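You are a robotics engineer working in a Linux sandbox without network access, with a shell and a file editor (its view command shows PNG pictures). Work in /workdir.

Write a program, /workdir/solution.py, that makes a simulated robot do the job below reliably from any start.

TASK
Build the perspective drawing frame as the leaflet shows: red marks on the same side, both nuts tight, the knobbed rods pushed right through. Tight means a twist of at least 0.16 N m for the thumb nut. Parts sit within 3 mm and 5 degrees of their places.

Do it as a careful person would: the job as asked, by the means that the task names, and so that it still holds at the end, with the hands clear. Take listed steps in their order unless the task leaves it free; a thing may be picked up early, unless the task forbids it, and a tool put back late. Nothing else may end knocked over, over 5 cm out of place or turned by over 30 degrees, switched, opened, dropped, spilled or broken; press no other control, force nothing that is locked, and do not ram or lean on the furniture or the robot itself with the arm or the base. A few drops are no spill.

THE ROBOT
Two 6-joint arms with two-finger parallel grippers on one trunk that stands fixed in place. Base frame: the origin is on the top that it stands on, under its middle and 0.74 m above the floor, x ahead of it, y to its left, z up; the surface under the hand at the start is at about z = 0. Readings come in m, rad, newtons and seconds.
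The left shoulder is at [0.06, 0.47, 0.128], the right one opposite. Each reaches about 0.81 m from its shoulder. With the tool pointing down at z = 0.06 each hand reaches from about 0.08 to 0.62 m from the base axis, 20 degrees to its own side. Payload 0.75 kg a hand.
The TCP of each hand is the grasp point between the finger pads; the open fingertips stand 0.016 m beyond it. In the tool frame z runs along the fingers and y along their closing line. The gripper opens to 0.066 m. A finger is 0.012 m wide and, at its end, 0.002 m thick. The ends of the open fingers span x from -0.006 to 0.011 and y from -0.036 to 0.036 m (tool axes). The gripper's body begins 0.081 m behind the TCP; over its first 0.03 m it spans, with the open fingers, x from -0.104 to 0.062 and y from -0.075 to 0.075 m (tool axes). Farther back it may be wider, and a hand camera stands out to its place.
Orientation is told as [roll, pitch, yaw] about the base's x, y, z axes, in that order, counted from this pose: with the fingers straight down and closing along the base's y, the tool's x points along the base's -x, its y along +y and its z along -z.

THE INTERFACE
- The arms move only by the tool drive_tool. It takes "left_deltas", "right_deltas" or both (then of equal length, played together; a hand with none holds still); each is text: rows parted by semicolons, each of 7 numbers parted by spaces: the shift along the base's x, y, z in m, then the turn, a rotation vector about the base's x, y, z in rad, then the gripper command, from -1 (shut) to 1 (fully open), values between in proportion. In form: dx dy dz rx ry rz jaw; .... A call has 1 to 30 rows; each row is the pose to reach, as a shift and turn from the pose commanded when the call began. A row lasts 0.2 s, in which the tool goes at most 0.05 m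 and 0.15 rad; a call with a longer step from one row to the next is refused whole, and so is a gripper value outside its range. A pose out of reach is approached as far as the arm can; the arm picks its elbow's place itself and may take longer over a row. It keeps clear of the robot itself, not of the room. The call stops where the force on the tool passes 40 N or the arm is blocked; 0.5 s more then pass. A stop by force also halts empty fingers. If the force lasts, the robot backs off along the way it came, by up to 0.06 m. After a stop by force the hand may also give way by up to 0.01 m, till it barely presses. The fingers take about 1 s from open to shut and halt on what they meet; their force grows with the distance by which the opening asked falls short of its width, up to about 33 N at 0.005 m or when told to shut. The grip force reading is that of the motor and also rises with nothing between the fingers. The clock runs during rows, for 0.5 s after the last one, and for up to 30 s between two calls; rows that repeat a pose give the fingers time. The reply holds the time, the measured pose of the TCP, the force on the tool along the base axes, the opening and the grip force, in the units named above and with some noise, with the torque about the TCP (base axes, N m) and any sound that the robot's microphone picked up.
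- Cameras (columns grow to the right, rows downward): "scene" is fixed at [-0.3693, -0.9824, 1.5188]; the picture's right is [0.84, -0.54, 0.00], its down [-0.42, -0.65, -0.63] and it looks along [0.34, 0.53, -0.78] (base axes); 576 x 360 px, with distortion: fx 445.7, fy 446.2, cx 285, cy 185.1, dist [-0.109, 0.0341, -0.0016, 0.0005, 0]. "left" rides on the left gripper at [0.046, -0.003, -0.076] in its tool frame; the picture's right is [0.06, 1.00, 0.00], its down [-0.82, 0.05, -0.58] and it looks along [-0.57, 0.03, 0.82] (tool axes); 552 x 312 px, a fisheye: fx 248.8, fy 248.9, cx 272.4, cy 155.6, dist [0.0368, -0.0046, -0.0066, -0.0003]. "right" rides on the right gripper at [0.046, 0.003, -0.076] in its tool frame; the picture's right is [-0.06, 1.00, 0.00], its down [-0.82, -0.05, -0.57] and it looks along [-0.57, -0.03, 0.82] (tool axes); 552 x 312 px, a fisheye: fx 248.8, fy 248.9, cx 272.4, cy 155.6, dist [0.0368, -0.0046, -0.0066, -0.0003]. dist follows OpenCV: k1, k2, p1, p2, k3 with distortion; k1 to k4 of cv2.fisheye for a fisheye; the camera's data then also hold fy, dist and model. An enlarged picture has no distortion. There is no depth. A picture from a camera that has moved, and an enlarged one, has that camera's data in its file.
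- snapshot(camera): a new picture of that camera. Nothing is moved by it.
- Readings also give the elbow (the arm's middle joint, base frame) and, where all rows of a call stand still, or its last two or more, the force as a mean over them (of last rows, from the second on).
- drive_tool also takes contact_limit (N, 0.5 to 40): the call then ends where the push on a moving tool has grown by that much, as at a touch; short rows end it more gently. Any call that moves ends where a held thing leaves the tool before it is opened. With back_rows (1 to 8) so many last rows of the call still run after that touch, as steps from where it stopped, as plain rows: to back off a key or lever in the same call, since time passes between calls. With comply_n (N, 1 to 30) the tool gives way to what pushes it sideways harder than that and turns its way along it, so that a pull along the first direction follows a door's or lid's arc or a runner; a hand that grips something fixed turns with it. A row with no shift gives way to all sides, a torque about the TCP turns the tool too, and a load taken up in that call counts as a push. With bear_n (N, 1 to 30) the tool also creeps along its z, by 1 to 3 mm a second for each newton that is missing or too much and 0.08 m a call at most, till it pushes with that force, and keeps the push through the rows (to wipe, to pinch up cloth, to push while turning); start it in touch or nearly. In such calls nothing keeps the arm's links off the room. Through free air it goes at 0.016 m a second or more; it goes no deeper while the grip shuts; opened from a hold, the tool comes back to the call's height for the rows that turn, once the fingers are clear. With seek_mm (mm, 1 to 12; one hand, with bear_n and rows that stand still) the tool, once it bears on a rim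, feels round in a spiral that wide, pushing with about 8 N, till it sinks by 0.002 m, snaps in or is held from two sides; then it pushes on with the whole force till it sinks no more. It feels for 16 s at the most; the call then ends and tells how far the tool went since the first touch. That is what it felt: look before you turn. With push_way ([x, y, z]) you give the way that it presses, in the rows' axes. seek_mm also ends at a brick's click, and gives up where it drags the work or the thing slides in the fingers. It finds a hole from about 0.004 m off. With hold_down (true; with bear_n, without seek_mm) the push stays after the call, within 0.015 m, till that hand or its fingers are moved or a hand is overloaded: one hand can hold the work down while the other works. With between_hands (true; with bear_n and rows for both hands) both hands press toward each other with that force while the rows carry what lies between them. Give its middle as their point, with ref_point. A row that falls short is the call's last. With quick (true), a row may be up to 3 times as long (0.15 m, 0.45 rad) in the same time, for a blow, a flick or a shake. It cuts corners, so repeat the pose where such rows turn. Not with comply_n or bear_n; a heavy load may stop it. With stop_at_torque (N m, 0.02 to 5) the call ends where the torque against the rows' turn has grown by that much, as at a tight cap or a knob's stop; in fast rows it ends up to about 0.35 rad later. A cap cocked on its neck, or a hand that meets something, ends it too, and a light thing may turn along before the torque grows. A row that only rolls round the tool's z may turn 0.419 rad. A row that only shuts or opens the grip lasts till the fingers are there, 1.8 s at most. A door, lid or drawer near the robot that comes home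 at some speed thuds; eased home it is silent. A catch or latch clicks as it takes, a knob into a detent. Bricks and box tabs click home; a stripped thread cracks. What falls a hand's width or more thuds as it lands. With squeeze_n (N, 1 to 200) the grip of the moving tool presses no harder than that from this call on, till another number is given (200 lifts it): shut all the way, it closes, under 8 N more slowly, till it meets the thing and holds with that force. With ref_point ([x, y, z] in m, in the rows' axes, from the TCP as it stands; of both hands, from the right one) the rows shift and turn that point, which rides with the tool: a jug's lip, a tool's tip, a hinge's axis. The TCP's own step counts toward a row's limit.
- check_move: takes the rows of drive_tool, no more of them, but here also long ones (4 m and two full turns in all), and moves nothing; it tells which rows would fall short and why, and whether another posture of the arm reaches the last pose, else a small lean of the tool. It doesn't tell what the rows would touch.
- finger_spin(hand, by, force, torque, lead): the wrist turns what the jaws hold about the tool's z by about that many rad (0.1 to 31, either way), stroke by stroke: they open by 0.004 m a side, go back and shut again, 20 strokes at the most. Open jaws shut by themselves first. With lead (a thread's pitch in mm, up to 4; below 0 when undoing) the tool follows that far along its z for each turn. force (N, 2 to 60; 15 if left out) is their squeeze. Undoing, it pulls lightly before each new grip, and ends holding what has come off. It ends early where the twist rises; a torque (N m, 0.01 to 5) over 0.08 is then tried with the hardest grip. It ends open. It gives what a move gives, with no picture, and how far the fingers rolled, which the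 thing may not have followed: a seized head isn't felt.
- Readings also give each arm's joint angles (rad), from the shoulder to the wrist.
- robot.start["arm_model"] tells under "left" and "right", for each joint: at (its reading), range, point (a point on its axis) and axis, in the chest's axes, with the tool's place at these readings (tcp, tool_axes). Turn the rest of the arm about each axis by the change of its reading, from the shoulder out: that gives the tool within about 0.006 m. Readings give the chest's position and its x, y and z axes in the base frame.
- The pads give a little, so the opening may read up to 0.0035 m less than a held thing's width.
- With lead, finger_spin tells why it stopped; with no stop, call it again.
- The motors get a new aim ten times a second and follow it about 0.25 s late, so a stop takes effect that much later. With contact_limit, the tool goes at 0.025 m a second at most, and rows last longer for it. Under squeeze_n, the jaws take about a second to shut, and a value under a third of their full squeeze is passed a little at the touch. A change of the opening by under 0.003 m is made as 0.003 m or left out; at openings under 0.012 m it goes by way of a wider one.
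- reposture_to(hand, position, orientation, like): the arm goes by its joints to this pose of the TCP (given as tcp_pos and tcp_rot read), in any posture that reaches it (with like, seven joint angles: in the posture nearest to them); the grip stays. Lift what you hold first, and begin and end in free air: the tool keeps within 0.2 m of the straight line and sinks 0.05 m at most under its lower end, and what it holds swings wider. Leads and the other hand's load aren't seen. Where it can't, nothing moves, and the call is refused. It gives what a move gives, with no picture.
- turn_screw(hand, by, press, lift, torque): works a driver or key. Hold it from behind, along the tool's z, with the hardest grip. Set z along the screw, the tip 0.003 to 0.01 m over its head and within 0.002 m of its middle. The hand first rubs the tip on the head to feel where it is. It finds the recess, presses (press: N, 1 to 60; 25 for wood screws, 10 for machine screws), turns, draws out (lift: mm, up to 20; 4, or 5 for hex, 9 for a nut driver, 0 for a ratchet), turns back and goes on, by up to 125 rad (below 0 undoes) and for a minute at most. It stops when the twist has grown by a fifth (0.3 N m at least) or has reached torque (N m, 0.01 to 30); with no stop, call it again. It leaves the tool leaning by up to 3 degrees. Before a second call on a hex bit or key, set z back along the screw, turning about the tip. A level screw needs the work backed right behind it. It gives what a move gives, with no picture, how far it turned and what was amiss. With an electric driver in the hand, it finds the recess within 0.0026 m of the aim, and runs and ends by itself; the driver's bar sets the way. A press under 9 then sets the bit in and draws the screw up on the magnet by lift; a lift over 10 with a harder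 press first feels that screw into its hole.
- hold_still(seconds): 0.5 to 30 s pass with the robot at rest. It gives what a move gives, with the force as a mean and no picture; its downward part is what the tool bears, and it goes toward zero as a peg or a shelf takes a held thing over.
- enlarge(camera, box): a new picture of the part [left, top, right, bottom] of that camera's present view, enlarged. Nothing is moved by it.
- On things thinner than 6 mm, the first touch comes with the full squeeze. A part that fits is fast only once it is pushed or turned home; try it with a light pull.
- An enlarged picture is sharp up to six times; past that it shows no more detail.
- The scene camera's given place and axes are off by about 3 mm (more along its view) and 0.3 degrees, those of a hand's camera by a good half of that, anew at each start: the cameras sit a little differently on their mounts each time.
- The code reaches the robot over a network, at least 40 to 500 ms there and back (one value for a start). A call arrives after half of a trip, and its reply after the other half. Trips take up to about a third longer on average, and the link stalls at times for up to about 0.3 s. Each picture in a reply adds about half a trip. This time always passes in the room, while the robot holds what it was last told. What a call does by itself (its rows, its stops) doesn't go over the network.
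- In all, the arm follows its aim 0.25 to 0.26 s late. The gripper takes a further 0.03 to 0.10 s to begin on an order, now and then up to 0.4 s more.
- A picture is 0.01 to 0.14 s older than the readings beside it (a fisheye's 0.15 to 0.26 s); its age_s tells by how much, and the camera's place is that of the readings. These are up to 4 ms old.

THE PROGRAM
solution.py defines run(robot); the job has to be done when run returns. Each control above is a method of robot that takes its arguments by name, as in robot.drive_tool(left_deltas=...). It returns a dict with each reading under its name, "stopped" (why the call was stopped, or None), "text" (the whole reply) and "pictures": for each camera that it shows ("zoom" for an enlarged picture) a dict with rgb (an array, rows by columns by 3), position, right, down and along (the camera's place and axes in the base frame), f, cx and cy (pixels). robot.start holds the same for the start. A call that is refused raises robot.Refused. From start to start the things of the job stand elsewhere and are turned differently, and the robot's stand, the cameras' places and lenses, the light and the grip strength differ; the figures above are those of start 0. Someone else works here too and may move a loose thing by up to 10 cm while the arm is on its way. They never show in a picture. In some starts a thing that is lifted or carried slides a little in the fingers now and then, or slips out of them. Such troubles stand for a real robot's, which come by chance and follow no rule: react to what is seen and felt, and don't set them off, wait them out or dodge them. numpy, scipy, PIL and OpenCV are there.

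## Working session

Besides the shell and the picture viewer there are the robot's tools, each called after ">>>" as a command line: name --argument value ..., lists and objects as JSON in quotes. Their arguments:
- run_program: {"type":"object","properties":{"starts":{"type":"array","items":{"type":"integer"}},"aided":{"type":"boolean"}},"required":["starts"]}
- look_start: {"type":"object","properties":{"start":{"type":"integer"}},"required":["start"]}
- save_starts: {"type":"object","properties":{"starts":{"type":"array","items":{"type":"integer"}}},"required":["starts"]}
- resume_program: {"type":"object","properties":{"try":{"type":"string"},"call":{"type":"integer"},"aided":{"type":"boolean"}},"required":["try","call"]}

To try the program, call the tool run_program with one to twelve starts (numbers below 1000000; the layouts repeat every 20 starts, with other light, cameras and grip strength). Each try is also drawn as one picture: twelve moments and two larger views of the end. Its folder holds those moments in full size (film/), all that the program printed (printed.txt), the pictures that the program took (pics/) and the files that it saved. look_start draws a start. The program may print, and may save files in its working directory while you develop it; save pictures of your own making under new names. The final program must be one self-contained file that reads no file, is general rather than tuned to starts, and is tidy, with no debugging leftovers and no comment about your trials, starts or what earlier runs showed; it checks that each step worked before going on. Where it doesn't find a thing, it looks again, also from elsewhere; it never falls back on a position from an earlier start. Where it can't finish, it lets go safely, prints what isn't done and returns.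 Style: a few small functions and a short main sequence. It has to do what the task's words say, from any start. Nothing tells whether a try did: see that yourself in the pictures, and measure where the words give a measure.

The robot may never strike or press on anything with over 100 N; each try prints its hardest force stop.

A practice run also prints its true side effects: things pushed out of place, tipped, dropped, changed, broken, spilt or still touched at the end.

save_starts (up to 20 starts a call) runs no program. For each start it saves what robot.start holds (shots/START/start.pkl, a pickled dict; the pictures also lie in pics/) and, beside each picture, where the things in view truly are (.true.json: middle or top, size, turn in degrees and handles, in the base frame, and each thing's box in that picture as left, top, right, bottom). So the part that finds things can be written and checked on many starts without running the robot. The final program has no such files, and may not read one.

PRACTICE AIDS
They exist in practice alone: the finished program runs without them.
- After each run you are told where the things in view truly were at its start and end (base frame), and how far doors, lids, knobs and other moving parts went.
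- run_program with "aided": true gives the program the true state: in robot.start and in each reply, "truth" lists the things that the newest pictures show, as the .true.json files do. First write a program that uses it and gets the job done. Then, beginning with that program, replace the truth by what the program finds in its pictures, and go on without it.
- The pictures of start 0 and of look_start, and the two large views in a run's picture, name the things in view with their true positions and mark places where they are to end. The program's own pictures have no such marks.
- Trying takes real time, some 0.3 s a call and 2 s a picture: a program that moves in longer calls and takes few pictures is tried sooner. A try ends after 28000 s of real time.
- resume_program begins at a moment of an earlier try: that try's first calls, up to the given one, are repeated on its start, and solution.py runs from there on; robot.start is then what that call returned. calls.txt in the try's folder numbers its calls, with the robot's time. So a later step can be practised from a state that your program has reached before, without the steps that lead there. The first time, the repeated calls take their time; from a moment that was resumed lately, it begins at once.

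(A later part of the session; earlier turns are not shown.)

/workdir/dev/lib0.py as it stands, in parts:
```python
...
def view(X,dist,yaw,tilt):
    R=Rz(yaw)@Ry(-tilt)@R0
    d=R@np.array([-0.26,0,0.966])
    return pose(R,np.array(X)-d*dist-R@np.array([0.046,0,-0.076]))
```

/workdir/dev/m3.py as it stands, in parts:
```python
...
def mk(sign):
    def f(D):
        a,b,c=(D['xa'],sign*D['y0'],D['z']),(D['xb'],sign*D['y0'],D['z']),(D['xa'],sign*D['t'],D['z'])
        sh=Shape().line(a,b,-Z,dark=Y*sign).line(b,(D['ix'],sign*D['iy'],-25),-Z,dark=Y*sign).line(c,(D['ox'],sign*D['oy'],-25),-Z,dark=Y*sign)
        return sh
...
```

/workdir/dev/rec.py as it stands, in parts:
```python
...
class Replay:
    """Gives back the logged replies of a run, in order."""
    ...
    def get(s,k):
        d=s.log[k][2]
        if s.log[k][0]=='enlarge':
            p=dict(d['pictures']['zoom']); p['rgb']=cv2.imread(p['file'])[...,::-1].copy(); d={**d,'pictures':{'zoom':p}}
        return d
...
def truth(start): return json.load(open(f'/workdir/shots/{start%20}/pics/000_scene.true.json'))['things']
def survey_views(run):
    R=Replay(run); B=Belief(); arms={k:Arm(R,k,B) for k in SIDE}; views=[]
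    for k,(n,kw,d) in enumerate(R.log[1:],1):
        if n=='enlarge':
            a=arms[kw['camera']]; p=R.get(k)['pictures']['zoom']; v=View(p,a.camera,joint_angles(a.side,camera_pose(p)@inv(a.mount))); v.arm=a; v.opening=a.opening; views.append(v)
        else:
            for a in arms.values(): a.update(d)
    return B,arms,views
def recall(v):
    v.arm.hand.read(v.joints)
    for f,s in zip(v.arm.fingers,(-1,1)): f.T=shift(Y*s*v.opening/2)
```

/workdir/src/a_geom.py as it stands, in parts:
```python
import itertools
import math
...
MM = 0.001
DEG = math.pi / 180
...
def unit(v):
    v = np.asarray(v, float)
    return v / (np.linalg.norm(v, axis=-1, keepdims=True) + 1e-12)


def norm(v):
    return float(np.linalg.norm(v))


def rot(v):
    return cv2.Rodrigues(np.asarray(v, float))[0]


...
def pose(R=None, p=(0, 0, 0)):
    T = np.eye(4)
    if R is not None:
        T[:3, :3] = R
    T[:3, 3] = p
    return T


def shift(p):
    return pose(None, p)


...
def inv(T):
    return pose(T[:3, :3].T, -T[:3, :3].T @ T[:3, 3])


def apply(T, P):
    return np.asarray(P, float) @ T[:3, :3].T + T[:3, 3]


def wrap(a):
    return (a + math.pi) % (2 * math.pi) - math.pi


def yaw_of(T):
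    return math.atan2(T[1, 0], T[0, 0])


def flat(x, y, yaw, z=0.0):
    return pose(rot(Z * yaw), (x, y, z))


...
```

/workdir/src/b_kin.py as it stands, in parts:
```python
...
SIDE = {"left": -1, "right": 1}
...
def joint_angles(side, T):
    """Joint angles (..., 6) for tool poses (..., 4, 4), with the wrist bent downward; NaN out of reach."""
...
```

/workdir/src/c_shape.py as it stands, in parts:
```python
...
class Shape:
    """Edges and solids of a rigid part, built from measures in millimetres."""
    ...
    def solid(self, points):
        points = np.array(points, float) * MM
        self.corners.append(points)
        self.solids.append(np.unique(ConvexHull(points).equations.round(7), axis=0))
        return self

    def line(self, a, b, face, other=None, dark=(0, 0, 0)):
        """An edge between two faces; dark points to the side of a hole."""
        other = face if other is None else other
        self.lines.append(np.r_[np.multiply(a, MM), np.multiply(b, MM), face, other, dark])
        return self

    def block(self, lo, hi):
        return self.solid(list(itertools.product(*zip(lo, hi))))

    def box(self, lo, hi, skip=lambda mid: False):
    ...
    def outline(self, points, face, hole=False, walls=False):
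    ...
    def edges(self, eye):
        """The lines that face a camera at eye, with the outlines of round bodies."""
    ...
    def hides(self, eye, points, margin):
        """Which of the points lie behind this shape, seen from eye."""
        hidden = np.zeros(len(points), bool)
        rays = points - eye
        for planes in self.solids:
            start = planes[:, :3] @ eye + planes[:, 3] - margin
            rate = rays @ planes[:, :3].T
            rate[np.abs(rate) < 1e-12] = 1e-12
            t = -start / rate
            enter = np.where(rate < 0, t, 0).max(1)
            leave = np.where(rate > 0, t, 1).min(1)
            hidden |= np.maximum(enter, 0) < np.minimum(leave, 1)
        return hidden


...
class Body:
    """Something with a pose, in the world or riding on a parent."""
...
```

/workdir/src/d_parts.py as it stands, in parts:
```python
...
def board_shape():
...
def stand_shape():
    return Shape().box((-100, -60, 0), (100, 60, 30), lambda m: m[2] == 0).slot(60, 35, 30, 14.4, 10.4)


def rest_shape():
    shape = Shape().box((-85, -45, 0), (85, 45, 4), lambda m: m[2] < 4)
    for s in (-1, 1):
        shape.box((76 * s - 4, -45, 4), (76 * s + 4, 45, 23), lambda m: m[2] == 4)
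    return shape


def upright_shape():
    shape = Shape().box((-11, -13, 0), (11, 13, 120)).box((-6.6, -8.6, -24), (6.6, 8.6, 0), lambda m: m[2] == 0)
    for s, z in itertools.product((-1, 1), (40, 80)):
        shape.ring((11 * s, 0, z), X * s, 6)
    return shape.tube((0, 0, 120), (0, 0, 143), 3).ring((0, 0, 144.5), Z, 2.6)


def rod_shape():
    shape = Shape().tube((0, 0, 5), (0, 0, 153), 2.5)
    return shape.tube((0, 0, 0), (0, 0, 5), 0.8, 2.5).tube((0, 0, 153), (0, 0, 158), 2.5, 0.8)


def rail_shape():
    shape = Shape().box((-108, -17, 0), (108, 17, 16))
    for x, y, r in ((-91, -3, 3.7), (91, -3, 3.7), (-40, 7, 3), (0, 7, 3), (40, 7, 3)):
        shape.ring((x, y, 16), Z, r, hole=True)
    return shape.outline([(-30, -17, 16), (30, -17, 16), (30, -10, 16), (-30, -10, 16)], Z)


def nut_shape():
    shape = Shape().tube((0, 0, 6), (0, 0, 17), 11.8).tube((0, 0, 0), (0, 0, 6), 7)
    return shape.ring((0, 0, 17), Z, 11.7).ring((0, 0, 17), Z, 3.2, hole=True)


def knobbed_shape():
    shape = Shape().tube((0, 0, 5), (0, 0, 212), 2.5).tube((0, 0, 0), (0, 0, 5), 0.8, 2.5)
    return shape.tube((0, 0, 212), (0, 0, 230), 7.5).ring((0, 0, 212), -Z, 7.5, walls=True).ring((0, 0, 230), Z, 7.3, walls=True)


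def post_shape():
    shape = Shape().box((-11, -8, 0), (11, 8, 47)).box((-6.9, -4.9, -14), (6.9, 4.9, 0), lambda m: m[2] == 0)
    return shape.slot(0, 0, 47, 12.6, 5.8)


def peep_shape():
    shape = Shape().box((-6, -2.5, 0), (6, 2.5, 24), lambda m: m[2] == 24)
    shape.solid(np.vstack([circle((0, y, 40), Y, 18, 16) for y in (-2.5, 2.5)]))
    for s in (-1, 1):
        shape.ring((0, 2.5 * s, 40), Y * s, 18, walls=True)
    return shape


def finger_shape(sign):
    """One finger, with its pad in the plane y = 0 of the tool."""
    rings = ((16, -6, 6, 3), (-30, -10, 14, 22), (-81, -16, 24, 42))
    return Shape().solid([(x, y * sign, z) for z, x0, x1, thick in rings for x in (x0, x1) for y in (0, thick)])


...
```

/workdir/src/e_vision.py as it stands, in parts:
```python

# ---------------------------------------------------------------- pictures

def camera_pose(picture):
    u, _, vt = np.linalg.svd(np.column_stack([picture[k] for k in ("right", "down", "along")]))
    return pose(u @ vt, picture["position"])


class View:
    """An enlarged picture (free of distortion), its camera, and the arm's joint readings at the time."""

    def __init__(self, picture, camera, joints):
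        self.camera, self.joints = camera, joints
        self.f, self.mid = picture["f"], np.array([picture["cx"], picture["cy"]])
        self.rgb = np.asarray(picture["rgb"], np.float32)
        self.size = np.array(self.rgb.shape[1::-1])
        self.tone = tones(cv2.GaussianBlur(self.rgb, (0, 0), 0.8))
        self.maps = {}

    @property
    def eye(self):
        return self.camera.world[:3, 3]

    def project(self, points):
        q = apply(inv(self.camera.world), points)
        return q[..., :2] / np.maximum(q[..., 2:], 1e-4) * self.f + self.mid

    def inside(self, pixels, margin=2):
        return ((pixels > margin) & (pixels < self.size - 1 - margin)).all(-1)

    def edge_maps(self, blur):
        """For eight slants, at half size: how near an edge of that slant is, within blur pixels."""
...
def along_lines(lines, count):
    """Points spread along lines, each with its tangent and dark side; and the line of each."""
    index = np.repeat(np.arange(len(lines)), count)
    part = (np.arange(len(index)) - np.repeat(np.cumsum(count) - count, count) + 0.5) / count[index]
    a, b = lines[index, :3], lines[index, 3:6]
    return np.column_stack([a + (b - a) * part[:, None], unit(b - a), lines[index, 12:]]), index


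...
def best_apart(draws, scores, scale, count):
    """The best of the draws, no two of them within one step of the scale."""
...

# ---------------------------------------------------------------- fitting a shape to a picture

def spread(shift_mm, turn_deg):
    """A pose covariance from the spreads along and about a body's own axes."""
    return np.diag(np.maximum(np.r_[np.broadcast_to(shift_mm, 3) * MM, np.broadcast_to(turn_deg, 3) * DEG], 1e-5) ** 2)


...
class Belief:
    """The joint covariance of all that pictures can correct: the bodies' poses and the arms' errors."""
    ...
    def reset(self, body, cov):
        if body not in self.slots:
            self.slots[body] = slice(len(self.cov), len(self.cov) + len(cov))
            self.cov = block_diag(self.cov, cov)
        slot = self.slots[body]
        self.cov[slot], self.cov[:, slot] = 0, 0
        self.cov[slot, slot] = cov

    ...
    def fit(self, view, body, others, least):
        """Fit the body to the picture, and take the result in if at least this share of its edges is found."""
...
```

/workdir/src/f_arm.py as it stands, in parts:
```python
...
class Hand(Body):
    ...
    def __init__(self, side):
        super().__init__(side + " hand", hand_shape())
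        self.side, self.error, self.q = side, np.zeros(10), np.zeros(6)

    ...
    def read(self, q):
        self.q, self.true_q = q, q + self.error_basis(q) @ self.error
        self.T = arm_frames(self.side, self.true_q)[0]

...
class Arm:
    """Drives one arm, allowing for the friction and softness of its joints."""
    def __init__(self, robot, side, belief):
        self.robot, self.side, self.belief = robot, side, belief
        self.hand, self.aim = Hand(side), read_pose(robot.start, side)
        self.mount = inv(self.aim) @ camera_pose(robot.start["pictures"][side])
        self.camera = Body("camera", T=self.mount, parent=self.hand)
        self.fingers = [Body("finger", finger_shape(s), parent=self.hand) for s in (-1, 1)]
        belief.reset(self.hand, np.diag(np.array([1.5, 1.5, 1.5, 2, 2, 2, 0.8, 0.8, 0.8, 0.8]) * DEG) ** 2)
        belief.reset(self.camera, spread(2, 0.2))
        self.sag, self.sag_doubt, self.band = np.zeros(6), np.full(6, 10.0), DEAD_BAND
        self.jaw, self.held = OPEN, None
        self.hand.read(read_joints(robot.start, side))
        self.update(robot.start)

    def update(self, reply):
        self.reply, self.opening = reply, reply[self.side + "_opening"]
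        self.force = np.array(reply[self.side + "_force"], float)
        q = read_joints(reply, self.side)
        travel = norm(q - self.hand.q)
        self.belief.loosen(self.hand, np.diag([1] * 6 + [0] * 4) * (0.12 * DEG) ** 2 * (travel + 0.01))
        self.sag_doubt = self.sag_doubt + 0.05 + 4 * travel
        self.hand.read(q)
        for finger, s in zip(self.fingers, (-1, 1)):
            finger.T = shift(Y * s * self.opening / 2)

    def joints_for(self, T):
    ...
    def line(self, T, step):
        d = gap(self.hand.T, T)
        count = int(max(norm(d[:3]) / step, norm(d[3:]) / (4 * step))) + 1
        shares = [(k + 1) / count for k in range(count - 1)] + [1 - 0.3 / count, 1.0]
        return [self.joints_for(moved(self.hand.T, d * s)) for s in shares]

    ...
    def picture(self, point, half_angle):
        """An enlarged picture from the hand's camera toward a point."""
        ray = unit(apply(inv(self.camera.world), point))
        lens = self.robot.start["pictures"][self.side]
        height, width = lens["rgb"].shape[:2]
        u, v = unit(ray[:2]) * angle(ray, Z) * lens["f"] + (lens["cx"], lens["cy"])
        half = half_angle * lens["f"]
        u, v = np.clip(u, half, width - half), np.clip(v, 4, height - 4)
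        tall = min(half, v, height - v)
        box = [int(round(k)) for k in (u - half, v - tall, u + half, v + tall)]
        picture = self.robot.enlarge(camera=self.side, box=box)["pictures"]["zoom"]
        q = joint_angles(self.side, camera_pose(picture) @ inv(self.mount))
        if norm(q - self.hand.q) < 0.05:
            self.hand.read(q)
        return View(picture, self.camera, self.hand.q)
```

```bash
cd /workdir && sed -i "s/(D\['ox'\],sign\*D\['oy'\],-25),-Z,dark=Y\*sign)/(D['ox'],sign*D['oy'],-25),-Z,dark=-X).line(a,c,-Z,dark=-X)/" dev/m3.py && python3 dev/m3.py
```

```text
{'xa': (8.85, 0.44), 'xb': (-1.13, 0.44), 'z': (16.08, 0.44), 't': (1.53, 0.04), 'ix': (-15.96, 0.46), 'iy': (4.02, 0.05), 'ox': (16.77, 0.44), 'oy': (20.31, 0.23), 'y0': (-0.12, 0.01)} share [0.84 0.96 1.  ]
[ 0.    0.25  0.   -0.1   0.   -0.08] [1.87 1.23 2.22 0.19 0.09 0.13]
[ 0.03 -0.39 -0.15 -0.26  0.02 -0.16] [-0.03  0.89  0.15  0.06 -0.01  0.01]
```

```bash
cd /workdir && python3 - <<'EOF'
p='/workdir/src/d_parts.py'; s=open(p).read()
s=s[:s.index('def finger_shape')]+'''def leaflet_shape():
    corners = [(x, y, z) for x in (-210, 210) for y, z in ((-96, 0), (0, 265), (96, 0))]
    return Shape().solid(corners).outline([corners[k] for k in (0, 1, 4, 3)], unit((0, -265, 96)))


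@functools.cache
def hand_shape(opening_mm):
    """The gripper's body, camera and fingers, with the fingertips' outlines as the camera sees them."""
    shape = Shape().block((-104, -75, -200), (62, 75, -81)).block((30, -22, -81), (64, 22, -62))
    rings = ((16.1, -1.1, 8.9, -0.1, 1.5), (-25, -16, 16.8, 4, 20.3), (-81, -30, 26, 9, 42))
    for s in (-1, 1):
        tip, mid, root = ([(x, s * (opening_mm / 2 + y), z) for x in (x0, x1) for y in (y0, y1)] for z, x0, x1, y0, y1 in rings)
        shape.solid(tip + mid).solid(mid + root)
        shape.line(tip[2], tip[0], -Z, dark=Y * s).line(tip[0], mid[0], -Z, dark=Y * s).line(tip[3], mid[3], -Z, dark=-X)
    return shape
'''
open(p,'w').write(s)
p='/workdir/src/a_geom.py'; s=open(p).read(); s=s.replace('import itertools','import functools\nimport itertools'); open(p,'w').write(s)
p='/workdir/src/c_shape.py'; s=open(p).read()
s=s.replace('''        points = np.array(points, float) * MM
        self.corners.append(points)
        self.solids.append(np.unique(ConvexHull(points).equations.round(7), axis=0))
        return self
''','''        points = np.array(points, float) * MM
        self.corners.append(points)
        self.solids.append(np.unique(ConvexHull(points).equations.round(7), axis=0))
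        return self

    def add(self, other, T):
        """Take in another shape that stands at this pose."""
        R = T[:3, :3]
        self.lines += [np.r_[apply(T, l[:6].reshape(2, 3)).ravel(), (l[6:].reshape(3, 3) @ R.T).ravel()] for l in other.lines]
        self.tubes += [np.r_[apply(T, t[:6].reshape(2, 3)).ravel(), t[6:]] for t in other.tubes]
        self.corners += [apply(T, points) for points in other.corners]
        self.solids += [planes @ inv(T) for planes in other.solids]
        return self
''')
s=s.replace('''            rate = rays @ planes[:, :3].T
''','''            if start.max() < 0:
                continue
            rate = rays @ planes[:, :3].T
''')
open(p,'w').write(s)
p='/workdir/src/f_arm.py'; s=open(p).read()
s=s.replace('''super().__init__(side + " hand", hand_shape())''','''super().__init__(side + " hand")''')
s=s.replace('''        self.fingers = [Body("finger", finger_shape(s), parent=self.hand) for s in (-1, 1)]
''','')
s=s.replace('''        for finger, s in zip(self.fingers, (-1, 1)):
            finger.T = shift(Y * s * self.opening / 2)
''','''        self.hand.shape = hand_shape(round(self.opening / MM * 2) / 2)
''')
s=s.replace("return View(picture, self.camera, self.hand.q)","return View(picture, self.camera)")
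open(p,'w').write(s)
p='/workdir/src/e_vision.py'; s=open(p).read()
s=s.replace('''    """An enlarged picture (free of distortion), its camera, and the arm's joint readings at the time."""

    def __init__(self, picture, camera, joints):
        self.camera, self.joints = camera, joints
''','''    """An enlarged picture (free of distortion), and the state of the hand whose camera took it."""

    def __init__(self, picture, camera):
        self.camera, self.joints, self.jaws = camera, camera.parent.q, camera.parent.shape
''')
s=s.replace('''    @property
    def eye(self):''','''    def recall(self):
        """Set the model of the hand as it stood when the picture was taken."""
        self.camera.parent.read(self.joints)
        self.camera.parent.shape = self.jaws

    @property
    def eye(self):''')
s=s.replace('''# ---------------------------------------------------------------- fitting a shape to a picture
''','''# ---------------------------------------------------------------- searching a picture for a shape

def top_edges(shape, rest, count=48):
    """Points, tangents and weights, evenly along the edges that a resting shape shows from above."""
    eye = apply(inv(rest), Z * 5)
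    lines = shape.edges(eye)
    length = np.linalg.norm(lines[:, 3:6] - lines[:, :3], axis=1) * np.where(lines[:, 12:].any(1), 2, 1)
    table, _ = along_lines(lines, np.round(length / length.sum() * 600).astype(int))
    table = table[~shape.hides(eye, table[:, :3], -0.15 * MM)]
    table = table[np.linspace(0, len(table) - 1, count).astype(int)]
    return apply(rest, table[:, :3]), table[:, 3:6] @ rest[:3, :3].T


def open_maps(view, blur, others):
    """Edge maps that are neutral where known things cover the picture, and beyond its rim."""
    maps = view.edge_maps(blur).copy()
    cover = np.ones(maps.shape[1:], np.uint8)
    cover[1:-1, 1:-1] = 0
    for other in others:
        for corners in other.shape.corners:
            points = apply(other.world, corners)
            if apply(inv(view.camera.world), points)[:, 2].min() > 0.004:
                cv2.fillConvexPoly(cover, cv2.convexHull(np.round(view.project(points) / 2).astype(np.int32)), 1)
    maps[:, cover > 0] = 0.12
    return maps, cover


def edge_scores(view, maps, points, tangents, spots):
    """The mean of the edge maps along the edge points, for each spot (x, y, yaw)."""
    back, scores = inv(view.camera.world), []
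    for part in np.array_split(spots, len(spots) // 2000 + 1):
        c, s, none = np.cos(part[:, 2]), np.sin(part[:, 2]), np.zeros(len(part))
        R = (back[:3, :3] @ np.array([[c, -s, none], [s, c, none], [none, none, none + 1]]).transpose(2, 0, 1)).astype(np.float32)
        q = R @ points.T.astype(np.float32) + apply(back, part * (1, 1, 0))[:, :, None].astype(np.float32)
        t, xy = R @ tangents.T.astype(np.float32), q[:, :2] / np.maximum(q[:, 2:], 0.01)
        along = t[:, :2] - xy * t[:, 2:]
        u, v = (np.clip((xy[:, k] * view.f + view.mid[k]) / 2, 0, maps.shape[2 - k] - 1).astype(np.int32) for k in (0, 1))
        slant = np.round(np.arctan2(-along[:, 0], along[:, 1]) * (8 / math.pi)).astype(np.int32) & 7
        scores.append(maps[slant, v, u].mean(1))
    return np.concatenate(scores)


def sightings(view, shape, rest, others, count=3):
    """The likeliest poses, with scores, at which the shape rests in the picture."""
    points, tangents = top_edges(shape, rest)
    radius = np.linalg.norm(points[:, :2], axis=1).max()
    pixel = (view.eye[2] - points[:, 2].mean()) / view.f
    blurs = (20, 14, 8) if radius > 60 * pixel else (8, 5, 3)
    scale, rng = np.array([1, 1, 1 / radius]) * pixel, np.random.default_rng(0)
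    step = 0.8 * blurs[0] * scale
    grid = np.mgrid[TABLE[0][0]:TABLE[1][0]:step[0], TABLE[0][1]:TABLE[1][1]:step[1]].reshape(2, -1).T
    grid = grid[view.inside(view.project(np.c_[grid, np.full(len(grid), points[:, 2].mean())]), -0.3 * radius / pixel)]
    spots = np.array([np.c_[grid, np.full(len(grid), yaw)] for yaw in np.arange(0, 2 * math.pi, step[2])]).reshape(-1, 3)
    if not len(spots):
        return []
    for blur in blurs + blurs[-1:]:
        maps, _ = open_maps(view, blur, others)
        best = best_apart(spots, edge_scores(view, maps, points, tangents, spots), 1.2 * blur * scale, 60)
        spots = np.repeat(best, 30, 0)
        spots += rng.normal(size=spots.shape) * 0.35 * blur * scale * (np.arange(len(spots)) % 30 > 0)[:, None]
    best = best_apart(best, edge_scores(view, maps, points, tangents, best), np.array([0.4 * radius, 0.4 * radius, 0.8]), count)
    return [(score, flat(*spot) @ rest) for score, spot in zip(edge_scores(view, maps, points, tangents, best), best)]


# ---------------------------------------------------------------- fitting a shape to a picture
''')
s=s.replace('''# ---------------------------------------------------------------- pictures
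''','''# ---------------------------------------------------------------- pictures

TABLE = ((-0.05, -0.62), (0.78, 0.62))

''')
open(p,'w').write(s)
s=open('dev/rec.py').read()
s=s[:s.index('def survey_views')]+'''def survey_views(run):
    R=Replay(run); B=Belief(); arms={k:Arm(R,k,B) for k in SIDE}; views=[]
    for k,(n,kw,d) in enumerate(R.log[1:],1):
        if n=='enlarge':
            a=arms[kw['camera']]; p=R.get(k)['pictures']['zoom']; a.hand.read(joint_angles(a.side,camera_pose(p)@inv(a.mount))); v=View(p,a.camera); v.arm=a; views.append(v)
        else:
            for a in arms.values(): a.update(d)
    return B,arms,views
'''
open('dev/rec.py','w').write(s)
EOF
cat > dev/d1.py <<'EOF'
from rec import *
def loaded_stand():
    sh=stand_shape()
    for x in (-70,-5): sh.add(upright_shape(),shift((x*MM,.035,.03)))
    for x in (-75,-30,15): sh.add(rod_shape(),shift((x*MM,-.035,.006)))
    return sh.add(peep_shape(),shift((.065,-.035,.014)))
def loaded_rest():
    sh=rest_shape()
    for y in (-25,25): sh.add(knobbed_shape(),pose(rot(Y*math.pi/2),(-0.112,y*MM,0.02)))
    return sh
K=[('board',board_shape(),np.eye(4)),('leaflet',leaflet_shape(),np.eye(4)),('stand',loaded_stand(),np.eye(4)),('rest',loaded_rest(),np.eye(4)),('rail',rail_shape(),np.eye(4)),('nut',nut_shape(),np.eye(4)),('nut',nut_shape(),np.eye(4)),('post',post_shape(),shift(Z*0.014))]
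for s in map(int,sys.argv[1:]):
    B,arms,V=survey_views(f'011_start{s}'); V=V[:5]+V[6:11]; known=[]; tr=truth(s)
    for v in (V[0],V[1],V[5],V[6]): v.recall(); f=B.fit(v,v.arm.hand,[],0.7); print(round(f.share,2),end=' ')
    print()
    for name,sh,rest in K:
        t0=time.time(); C=[]
        for k,v in enumerate(V):
            v.recall(); C+=[(sc,k,T) for sc,T in sightings(v,sh,rest,known+[v.arm.hand])]
        C.sort(key=lambda c:-c[0]); t1=time.time(); b=Body(name,sh); R=[]
        for sc,k,T in C[:8]:
            v=V[k]; v.recall(); b.T=T; B.reset(b,spread((6,6,0),(0,0,4))); f=B.fit(v,b,known+[v.arm.hand],2)
            t=min([x for x in tr if name in x['name']],key=lambda x:norm(np.array(x['centre'][:2])-T[:2,3]))
            R.append((f.seen*(f.share-0.6),sc,k,T,f.share,f.seen,norm(np.array(t['centre'][:2])-T[:2,3])*1e3,wrap(yaw_of(T)-t['yaw']*DEG)/DEG))
        R.sort(key=lambda r:-r[0])
        print(s,name,f'{t1-t0:.1f}s {time.time()-t1:.1f}s',' | '.join(f'v{r[2]} {r[1]:.2f} {r[4]:.2f}x{r[5]:.0f} d{r[6]:.0f} {r[7]:.0f}' for r in R[:6]))
        b.T=R[0][3]; B.reset(b,spread((6,6,0),(0,0,4))); out=[]
        for v in [V[R[0][2]]]+[v for v in V if v is not V[R[0][2]]]:
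            v.recall(); f=B.fit(v,b,known+[v.arm.hand],0.7)
            if f.seen>15: out.append(f'{f.share:.2f}x{f.seen:.0f}')
        print('     ',' '.join(out)); known.append(b)
    for b in known:
        t=min([x for x in tr if b.name in x['name']],key=lambda x:norm(np.array(x['centre'][:2])-b.T[:2,3])); print(b.name,(b.T[:2,3]-t['centre'][:2]).round(4)*1e3,round(wrap(yaw_of(b.T)-t['yaw']*DEG)/DEG,1),end='; ')
    print()
EOF
python3 dev/d1.py 100 103
```

```text
0.96 1.0 1.0 1.0 
100 board 5.6s 1.3s v6 0.66 1.00x348 d16 1 | v6 0.63 1.00x348 d17 1 | v1 0.64 0.99x290 d18 0 | v1 0.63 0.99x289 d19 -0 | v0 0.45 0.98x177 d21 0 | v0 0.45 0.98x177 d20 -0
      1.00x348 0.96x178 0.99x290 1.00x188 0.94x128 1.00x160
100 leaflet 7.9s 0.1s v2 0.36 0.62x61 d274 74 | v4 0.53 0.00x0 d684 -86 | v4 0.48 0.00x0 d818 -86 | v4 0.47 0.00x0 d754 -86 | v2 0.40 0.00x0 d324 92 | v0 0.40 0.00x0 d615 4
      0.62x61 0.24x17
100 stand 2.1s 1.9s v2 0.53 0.81x461 d5 -1 | v1 0.41 0.93x228 d8 -2 | v2 0.38 0.29x111 d384 54 | v2 0.41 0.13x83 d349 -125 | v1 0.39 0.32x207 d39 119 | v7 0.40 0.34x338 d440 175
      0.81x461 0.64x182 0.91x226 0.97x224 0.71x85 1.00x37
100 rest 1.3s 1.8s v9 0.53 0.88x228 d1 -2 | v9 0.56 0.86x216 d4 178 | v8 0.70 0.69x519 d5 -1 | v8 0.62 0.63x518 d4 -180 | v9 0.48 0.64x280 d50 -2 | v7 0.42 0.47x227 d317 -20
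      0.88x228 0.85x149 0.77x121 0.58x290 0.73x517
100 rail 1.3s 0.7s v6 0.75 0.83x313 d1 -1 | v9 0.52 0.92x186 d4 -0 | v6 0.52 0.68x314 d3 178 | v5 0.73 0.68x236 d2 -1 | v2 0.50 0.24x49 d631 -169 | v5 0.57 0.51x237 d4 -180
      0.83x313 0.47x17 0.68x235 0.92x186
100 nut 1.5s 0.6s v8 0.71 1.00x27 d4 152 | v8 0.71 1.00x27 d4 129 | v8 0.72 1.00x27 d4 -27 | v7 0.73 1.00x26 d5 -34 | v7 0.73 1.00x26 d5 -101 | v7 0.73 1.00x26 d5 35
      1.00x27 0.90x25
100 nut 2.1s 0.7s v7 0.73 1.00x26 d5 124 | v7 0.73 1.00x26 d5 57 | v7 0.73 1.00x26 d5 -99 | v6 0.65 1.00x19 d5 -44 | v6 0.65 1.00x19 d4 137 | v6 0.64 1.00x19 d4 -153
      1.00x26 1.00x19
100 post 2.5s 0.5s v0 0.69 1.00x66 d7 -4 | v0 0.68 1.00x66 d7 -179 | v4 0.67 1.00x53 d7 2 | v4 0.67 1.00x53 d7 -179 | v4 0.44 1.00x53 d5 -2 | v2 0.49 0.53x29 d568 169
      1.00x66 1.00x53
board [ 0.2 -4.3] -0.3; leaflet [158.3 223.4] 74.2; stand [ 3.2 -4.7] -1.0; rest [-3.5 -3.8] -0.9; rail [-2.  -2.2] -1.1; nut [-2.5 -5.3] 151.6; nut [-0.8 -6.1] 124.0; post [ 5.4 -3.4] -1.5; 
1.0 1.0 1.0 0.96 
103 board 4.0s 0.9s v1 0.66 0.98x305 d22 2 | v6 0.59 0.99x268 d22 -1 | v1 0.41 0.47x282 d19 -177 | v1 0.42 0.47x282 d17 -176 | v2 0.43 0.36x214 d317 -79 | v6 0.41 0.42x317 d150 178
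      0.98x305 1.00x82 0.93x323 0.81x106 0.99x268 0.87x247
103 leaflet 5.4s 0.0s v9 0.60 0.00x0 d706 92 | v9 0.60 0.00x0 d703 93 | v8 0.40 0.00x0 d624 90 | v8 0.40 0.00x0 d624 91 | v2 0.37 0.00x0 d181 172 | v8 0.36 0.00x0 d612 91
      
103 stand 1.9s 0.9s v0 0.66 0.90x448 d4 1 | v4 0.47 0.82x299 d3 -0 | v2 0.46 0.42x374 d390 -180 | v3 0.44 0.29x253 d408 -97 | v2 0.42 0.36x350 d402 -172 | v2 0.46 0.35x344 d422 143
      0.90x448 0.87x279 0.82x299
103 rest 1.3s 0.8s v5 0.53 0.79x254 d3 0 | v6 0.67 0.74x302 d6 1 | v7 0.64 0.67x565 d5 -2 | v6 0.63 0.68x316 d5 -179 | v5 0.51 0.70x250 d2 177 | v7 0.60 0.58x592 d5 179
      0.79x254 0.98x66 0.78x326 0.68x565 0.73x314 0.72x71
103 rail 1.0s 0.5s v6 0.64 0.89x252 d3 -1 | v5 0.78 0.92x189 d3 1 | v5 0.61 0.61x190 d3 -179 | v7 0.52 0.45x63 d640 178 | v8 0.53 0.47x127 d630 47 | v2 0.59 0.47x144 d596 35
      0.89x252 0.86x189 0.86x124
103 nut 1.3s 0.4s v7 0.75 1.00x27 d4 -21 | v7 0.75 1.00x27 d3 45 | v7 0.75 1.00x27 d4 157 | v6 0.68 1.00x19 d3 -57 | v6 0.68 1.00x19 d3 -80 | v8 0.68 0.92x24 d6 -160
      1.00x27 0.94x16 1.00x19
103 nut 1.7s 0.3s v7 0.70 1.00x21 d4 90 | v7 0.69 1.00x21 d4 -134 | v7 0.69 1.00x21 d5 -19 | v8 0.68 0.92x24 d6 -157 | v8 0.68 0.92x24 d6 76 | v8 0.69 0.92x24 d6 146
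      1.00x21 0.82x24
103 post 1.9s 0.2s v2 0.64 0.98x44 d3 -180 | v8 0.46 0.00x0 d742 -11 | v8 0.45 0.00x0 d734 -11 | v8 0.45 0.00x0 d742 169 | v3 0.48 0.59x34 d234 157 | v3 0.48 0.52x41 d228 -21
      0.98x44 0.89x35
board [1.2 1.4] 0.4; leaflet [-308.6 -634.8] 92.3; stand [2.3 1.8] 0.2; rest [4.2 1.1] -0.3; rail [ 2.5 -0.3] 0.8; nut [1.6 1.4] -21.2; nut [2.3 2. ] 90.4; post [1.3 1.9] -179.5; 
```

```bash
cd /workdir && ls -la . src dev && wc -l src/*.py dev/*.py
```

```text
.:
total 84
drwxr-xr-x 11 agent agent  4096 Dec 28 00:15 .
drwxr-xr-x 22 root  root   4096 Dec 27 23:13 ..
drwxr-xr-x  2 agent agent  4096 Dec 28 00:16 __pycache__
drwxr-xr-x  2 agent agent  4096 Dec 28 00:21 dev
drwxr-xr-x  3 agent agent  4096 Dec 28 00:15 old
drwxr-xr-x  2 agent agent  4096 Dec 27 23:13 pics
drwxr-xr-x 21 agent agent  4096 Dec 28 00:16 runs
drwxr-xr-x 22 agent agent  4096 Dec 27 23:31 shots
-rw-r--r--  1 agent agent 33519 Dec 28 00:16 solution.py
drwxr-xr-x  2 agent agent  4096 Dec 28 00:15 src
drwxr-xr-x  3 agent agent  4096 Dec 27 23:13 start0
drwxr-xr-x  2 agent agent  4096 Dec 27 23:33 v

dev:
total 120
drwxr-xr-x  2 agent agent 4096 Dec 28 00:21 .
drwxr-xr-x 11 agent agent 4096 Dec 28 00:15 ..
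-rw-r--r--  1 agent agent 2451 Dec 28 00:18 base.py
-rw-r--r--  1 agent agent 1308 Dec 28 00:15 cover.py
-rw-r--r--  1 agent agent 2308 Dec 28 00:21 d1.py
-rw-r--r--  1 agent agent 1027 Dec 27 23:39 draw.py
-rw-r--r--  1 agent agent 2563 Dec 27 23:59 explore.py
-rw-r--r--  1 agent agent  708 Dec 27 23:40 j1.py
-rw-r--r--  1 agent agent 1523 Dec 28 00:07 k1.py
-rw-r--r--  1 agent agent 1144 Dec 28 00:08 k2.py
-rw-r--r--  1 agent agent  913 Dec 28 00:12 k3.py
-rw-r--r--  1 agent agent 1290 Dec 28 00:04 lay.py
-rw-r--r--  1 agent agent 1895 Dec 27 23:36 lib0.py
-rw-r--r--  1 agent agent  852 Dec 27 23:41 log.py
-rw-r--r--  1 agent agent 3889 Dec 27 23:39 m1.py
-rw-r--r--  1 agent agent 1038 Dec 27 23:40 m2.py
-rw-r--r--  1 agent agent 1230 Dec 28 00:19 m3.py
-rwxr-xr-x  1 agent agent  109 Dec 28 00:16 mk.sh
-rw-r--r--  1 agent agent 2221 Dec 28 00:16 mock.py
-rw-r--r--  1 agent agent  713 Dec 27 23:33 mont.py
-rw-r--r--  1 agent agent 1599 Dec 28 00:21 rec.py
-rw-r--r--  1 agent agent  889 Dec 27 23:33 sheet.py
-rw-r--r--  1 agent agent  346 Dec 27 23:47 t1.py
-rw-r--r--  1 agent agent  495 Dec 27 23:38 util.py
-rw-r--r--  1 agent agent 1341 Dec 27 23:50 views.py
-rw-r--r--  1 agent agent 1578 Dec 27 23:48 x1.py
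-rw-r--r--  1 agent agent 2747 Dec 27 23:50 x2.py
-rw-r--r--  1 agent agent 3590 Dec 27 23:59 x3.py
-rw-r--r--  1 agent agent 2464 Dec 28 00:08 x4.py
-rw-r--r--  1 agent agent  554 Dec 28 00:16 x5.py

src:
total 56
drwxr-xr-x  2 agent agent  4096 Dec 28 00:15 .
drwxr-xr-x 11 agent agent  4096 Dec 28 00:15 ..
-rw-r--r--  1 agent agent  1673 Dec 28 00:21 a_geom.py
-rw-r--r--  1 agent agent  2946 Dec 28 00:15 b_kin.py
-rw-r--r--  1 agent agent  5506 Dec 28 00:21 c_shape.py
-rw-r--r--  1 agent agent  3451 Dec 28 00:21 d_parts.py
-rw-r--r--  1 agent agent 17023 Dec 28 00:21 e_vision.py
-rw-r--r--  1 agent agent  6446 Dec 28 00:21 f_arm.py
   90 src/a_geom.py
   66 src/b_kin.py
  134 src/c_shape.py
   82 src/d_parts.py
  342 src/e_vision.py
  139 src/f_arm.py
   33 dev/base.py
   17 dev/cover.py
   34 dev/d1.py
   20 dev/draw.py
   41 dev/explore.py
   14 dev/j1.py
   29 dev/k1.py
   24 dev/k2.py
   16 dev/k3.py
   18 dev/lay.py
   41 dev/lib0.py
   19 dev/log.py
   57 dev/m1.py
   18 dev/m2.py
   21 dev/m3.py
   35 dev/mock.py
   13 dev/mont.py
   33 dev/rec.py
   14 dev/sheet.py
    7 dev/t1.py
   12 dev/util.py
   26 dev/views.py
   25 dev/x1.py
   39 dev/x2.py
   50 dev/x3.py
   37 dev/x4.py
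   11 dev/x5.py
 1557 total
```

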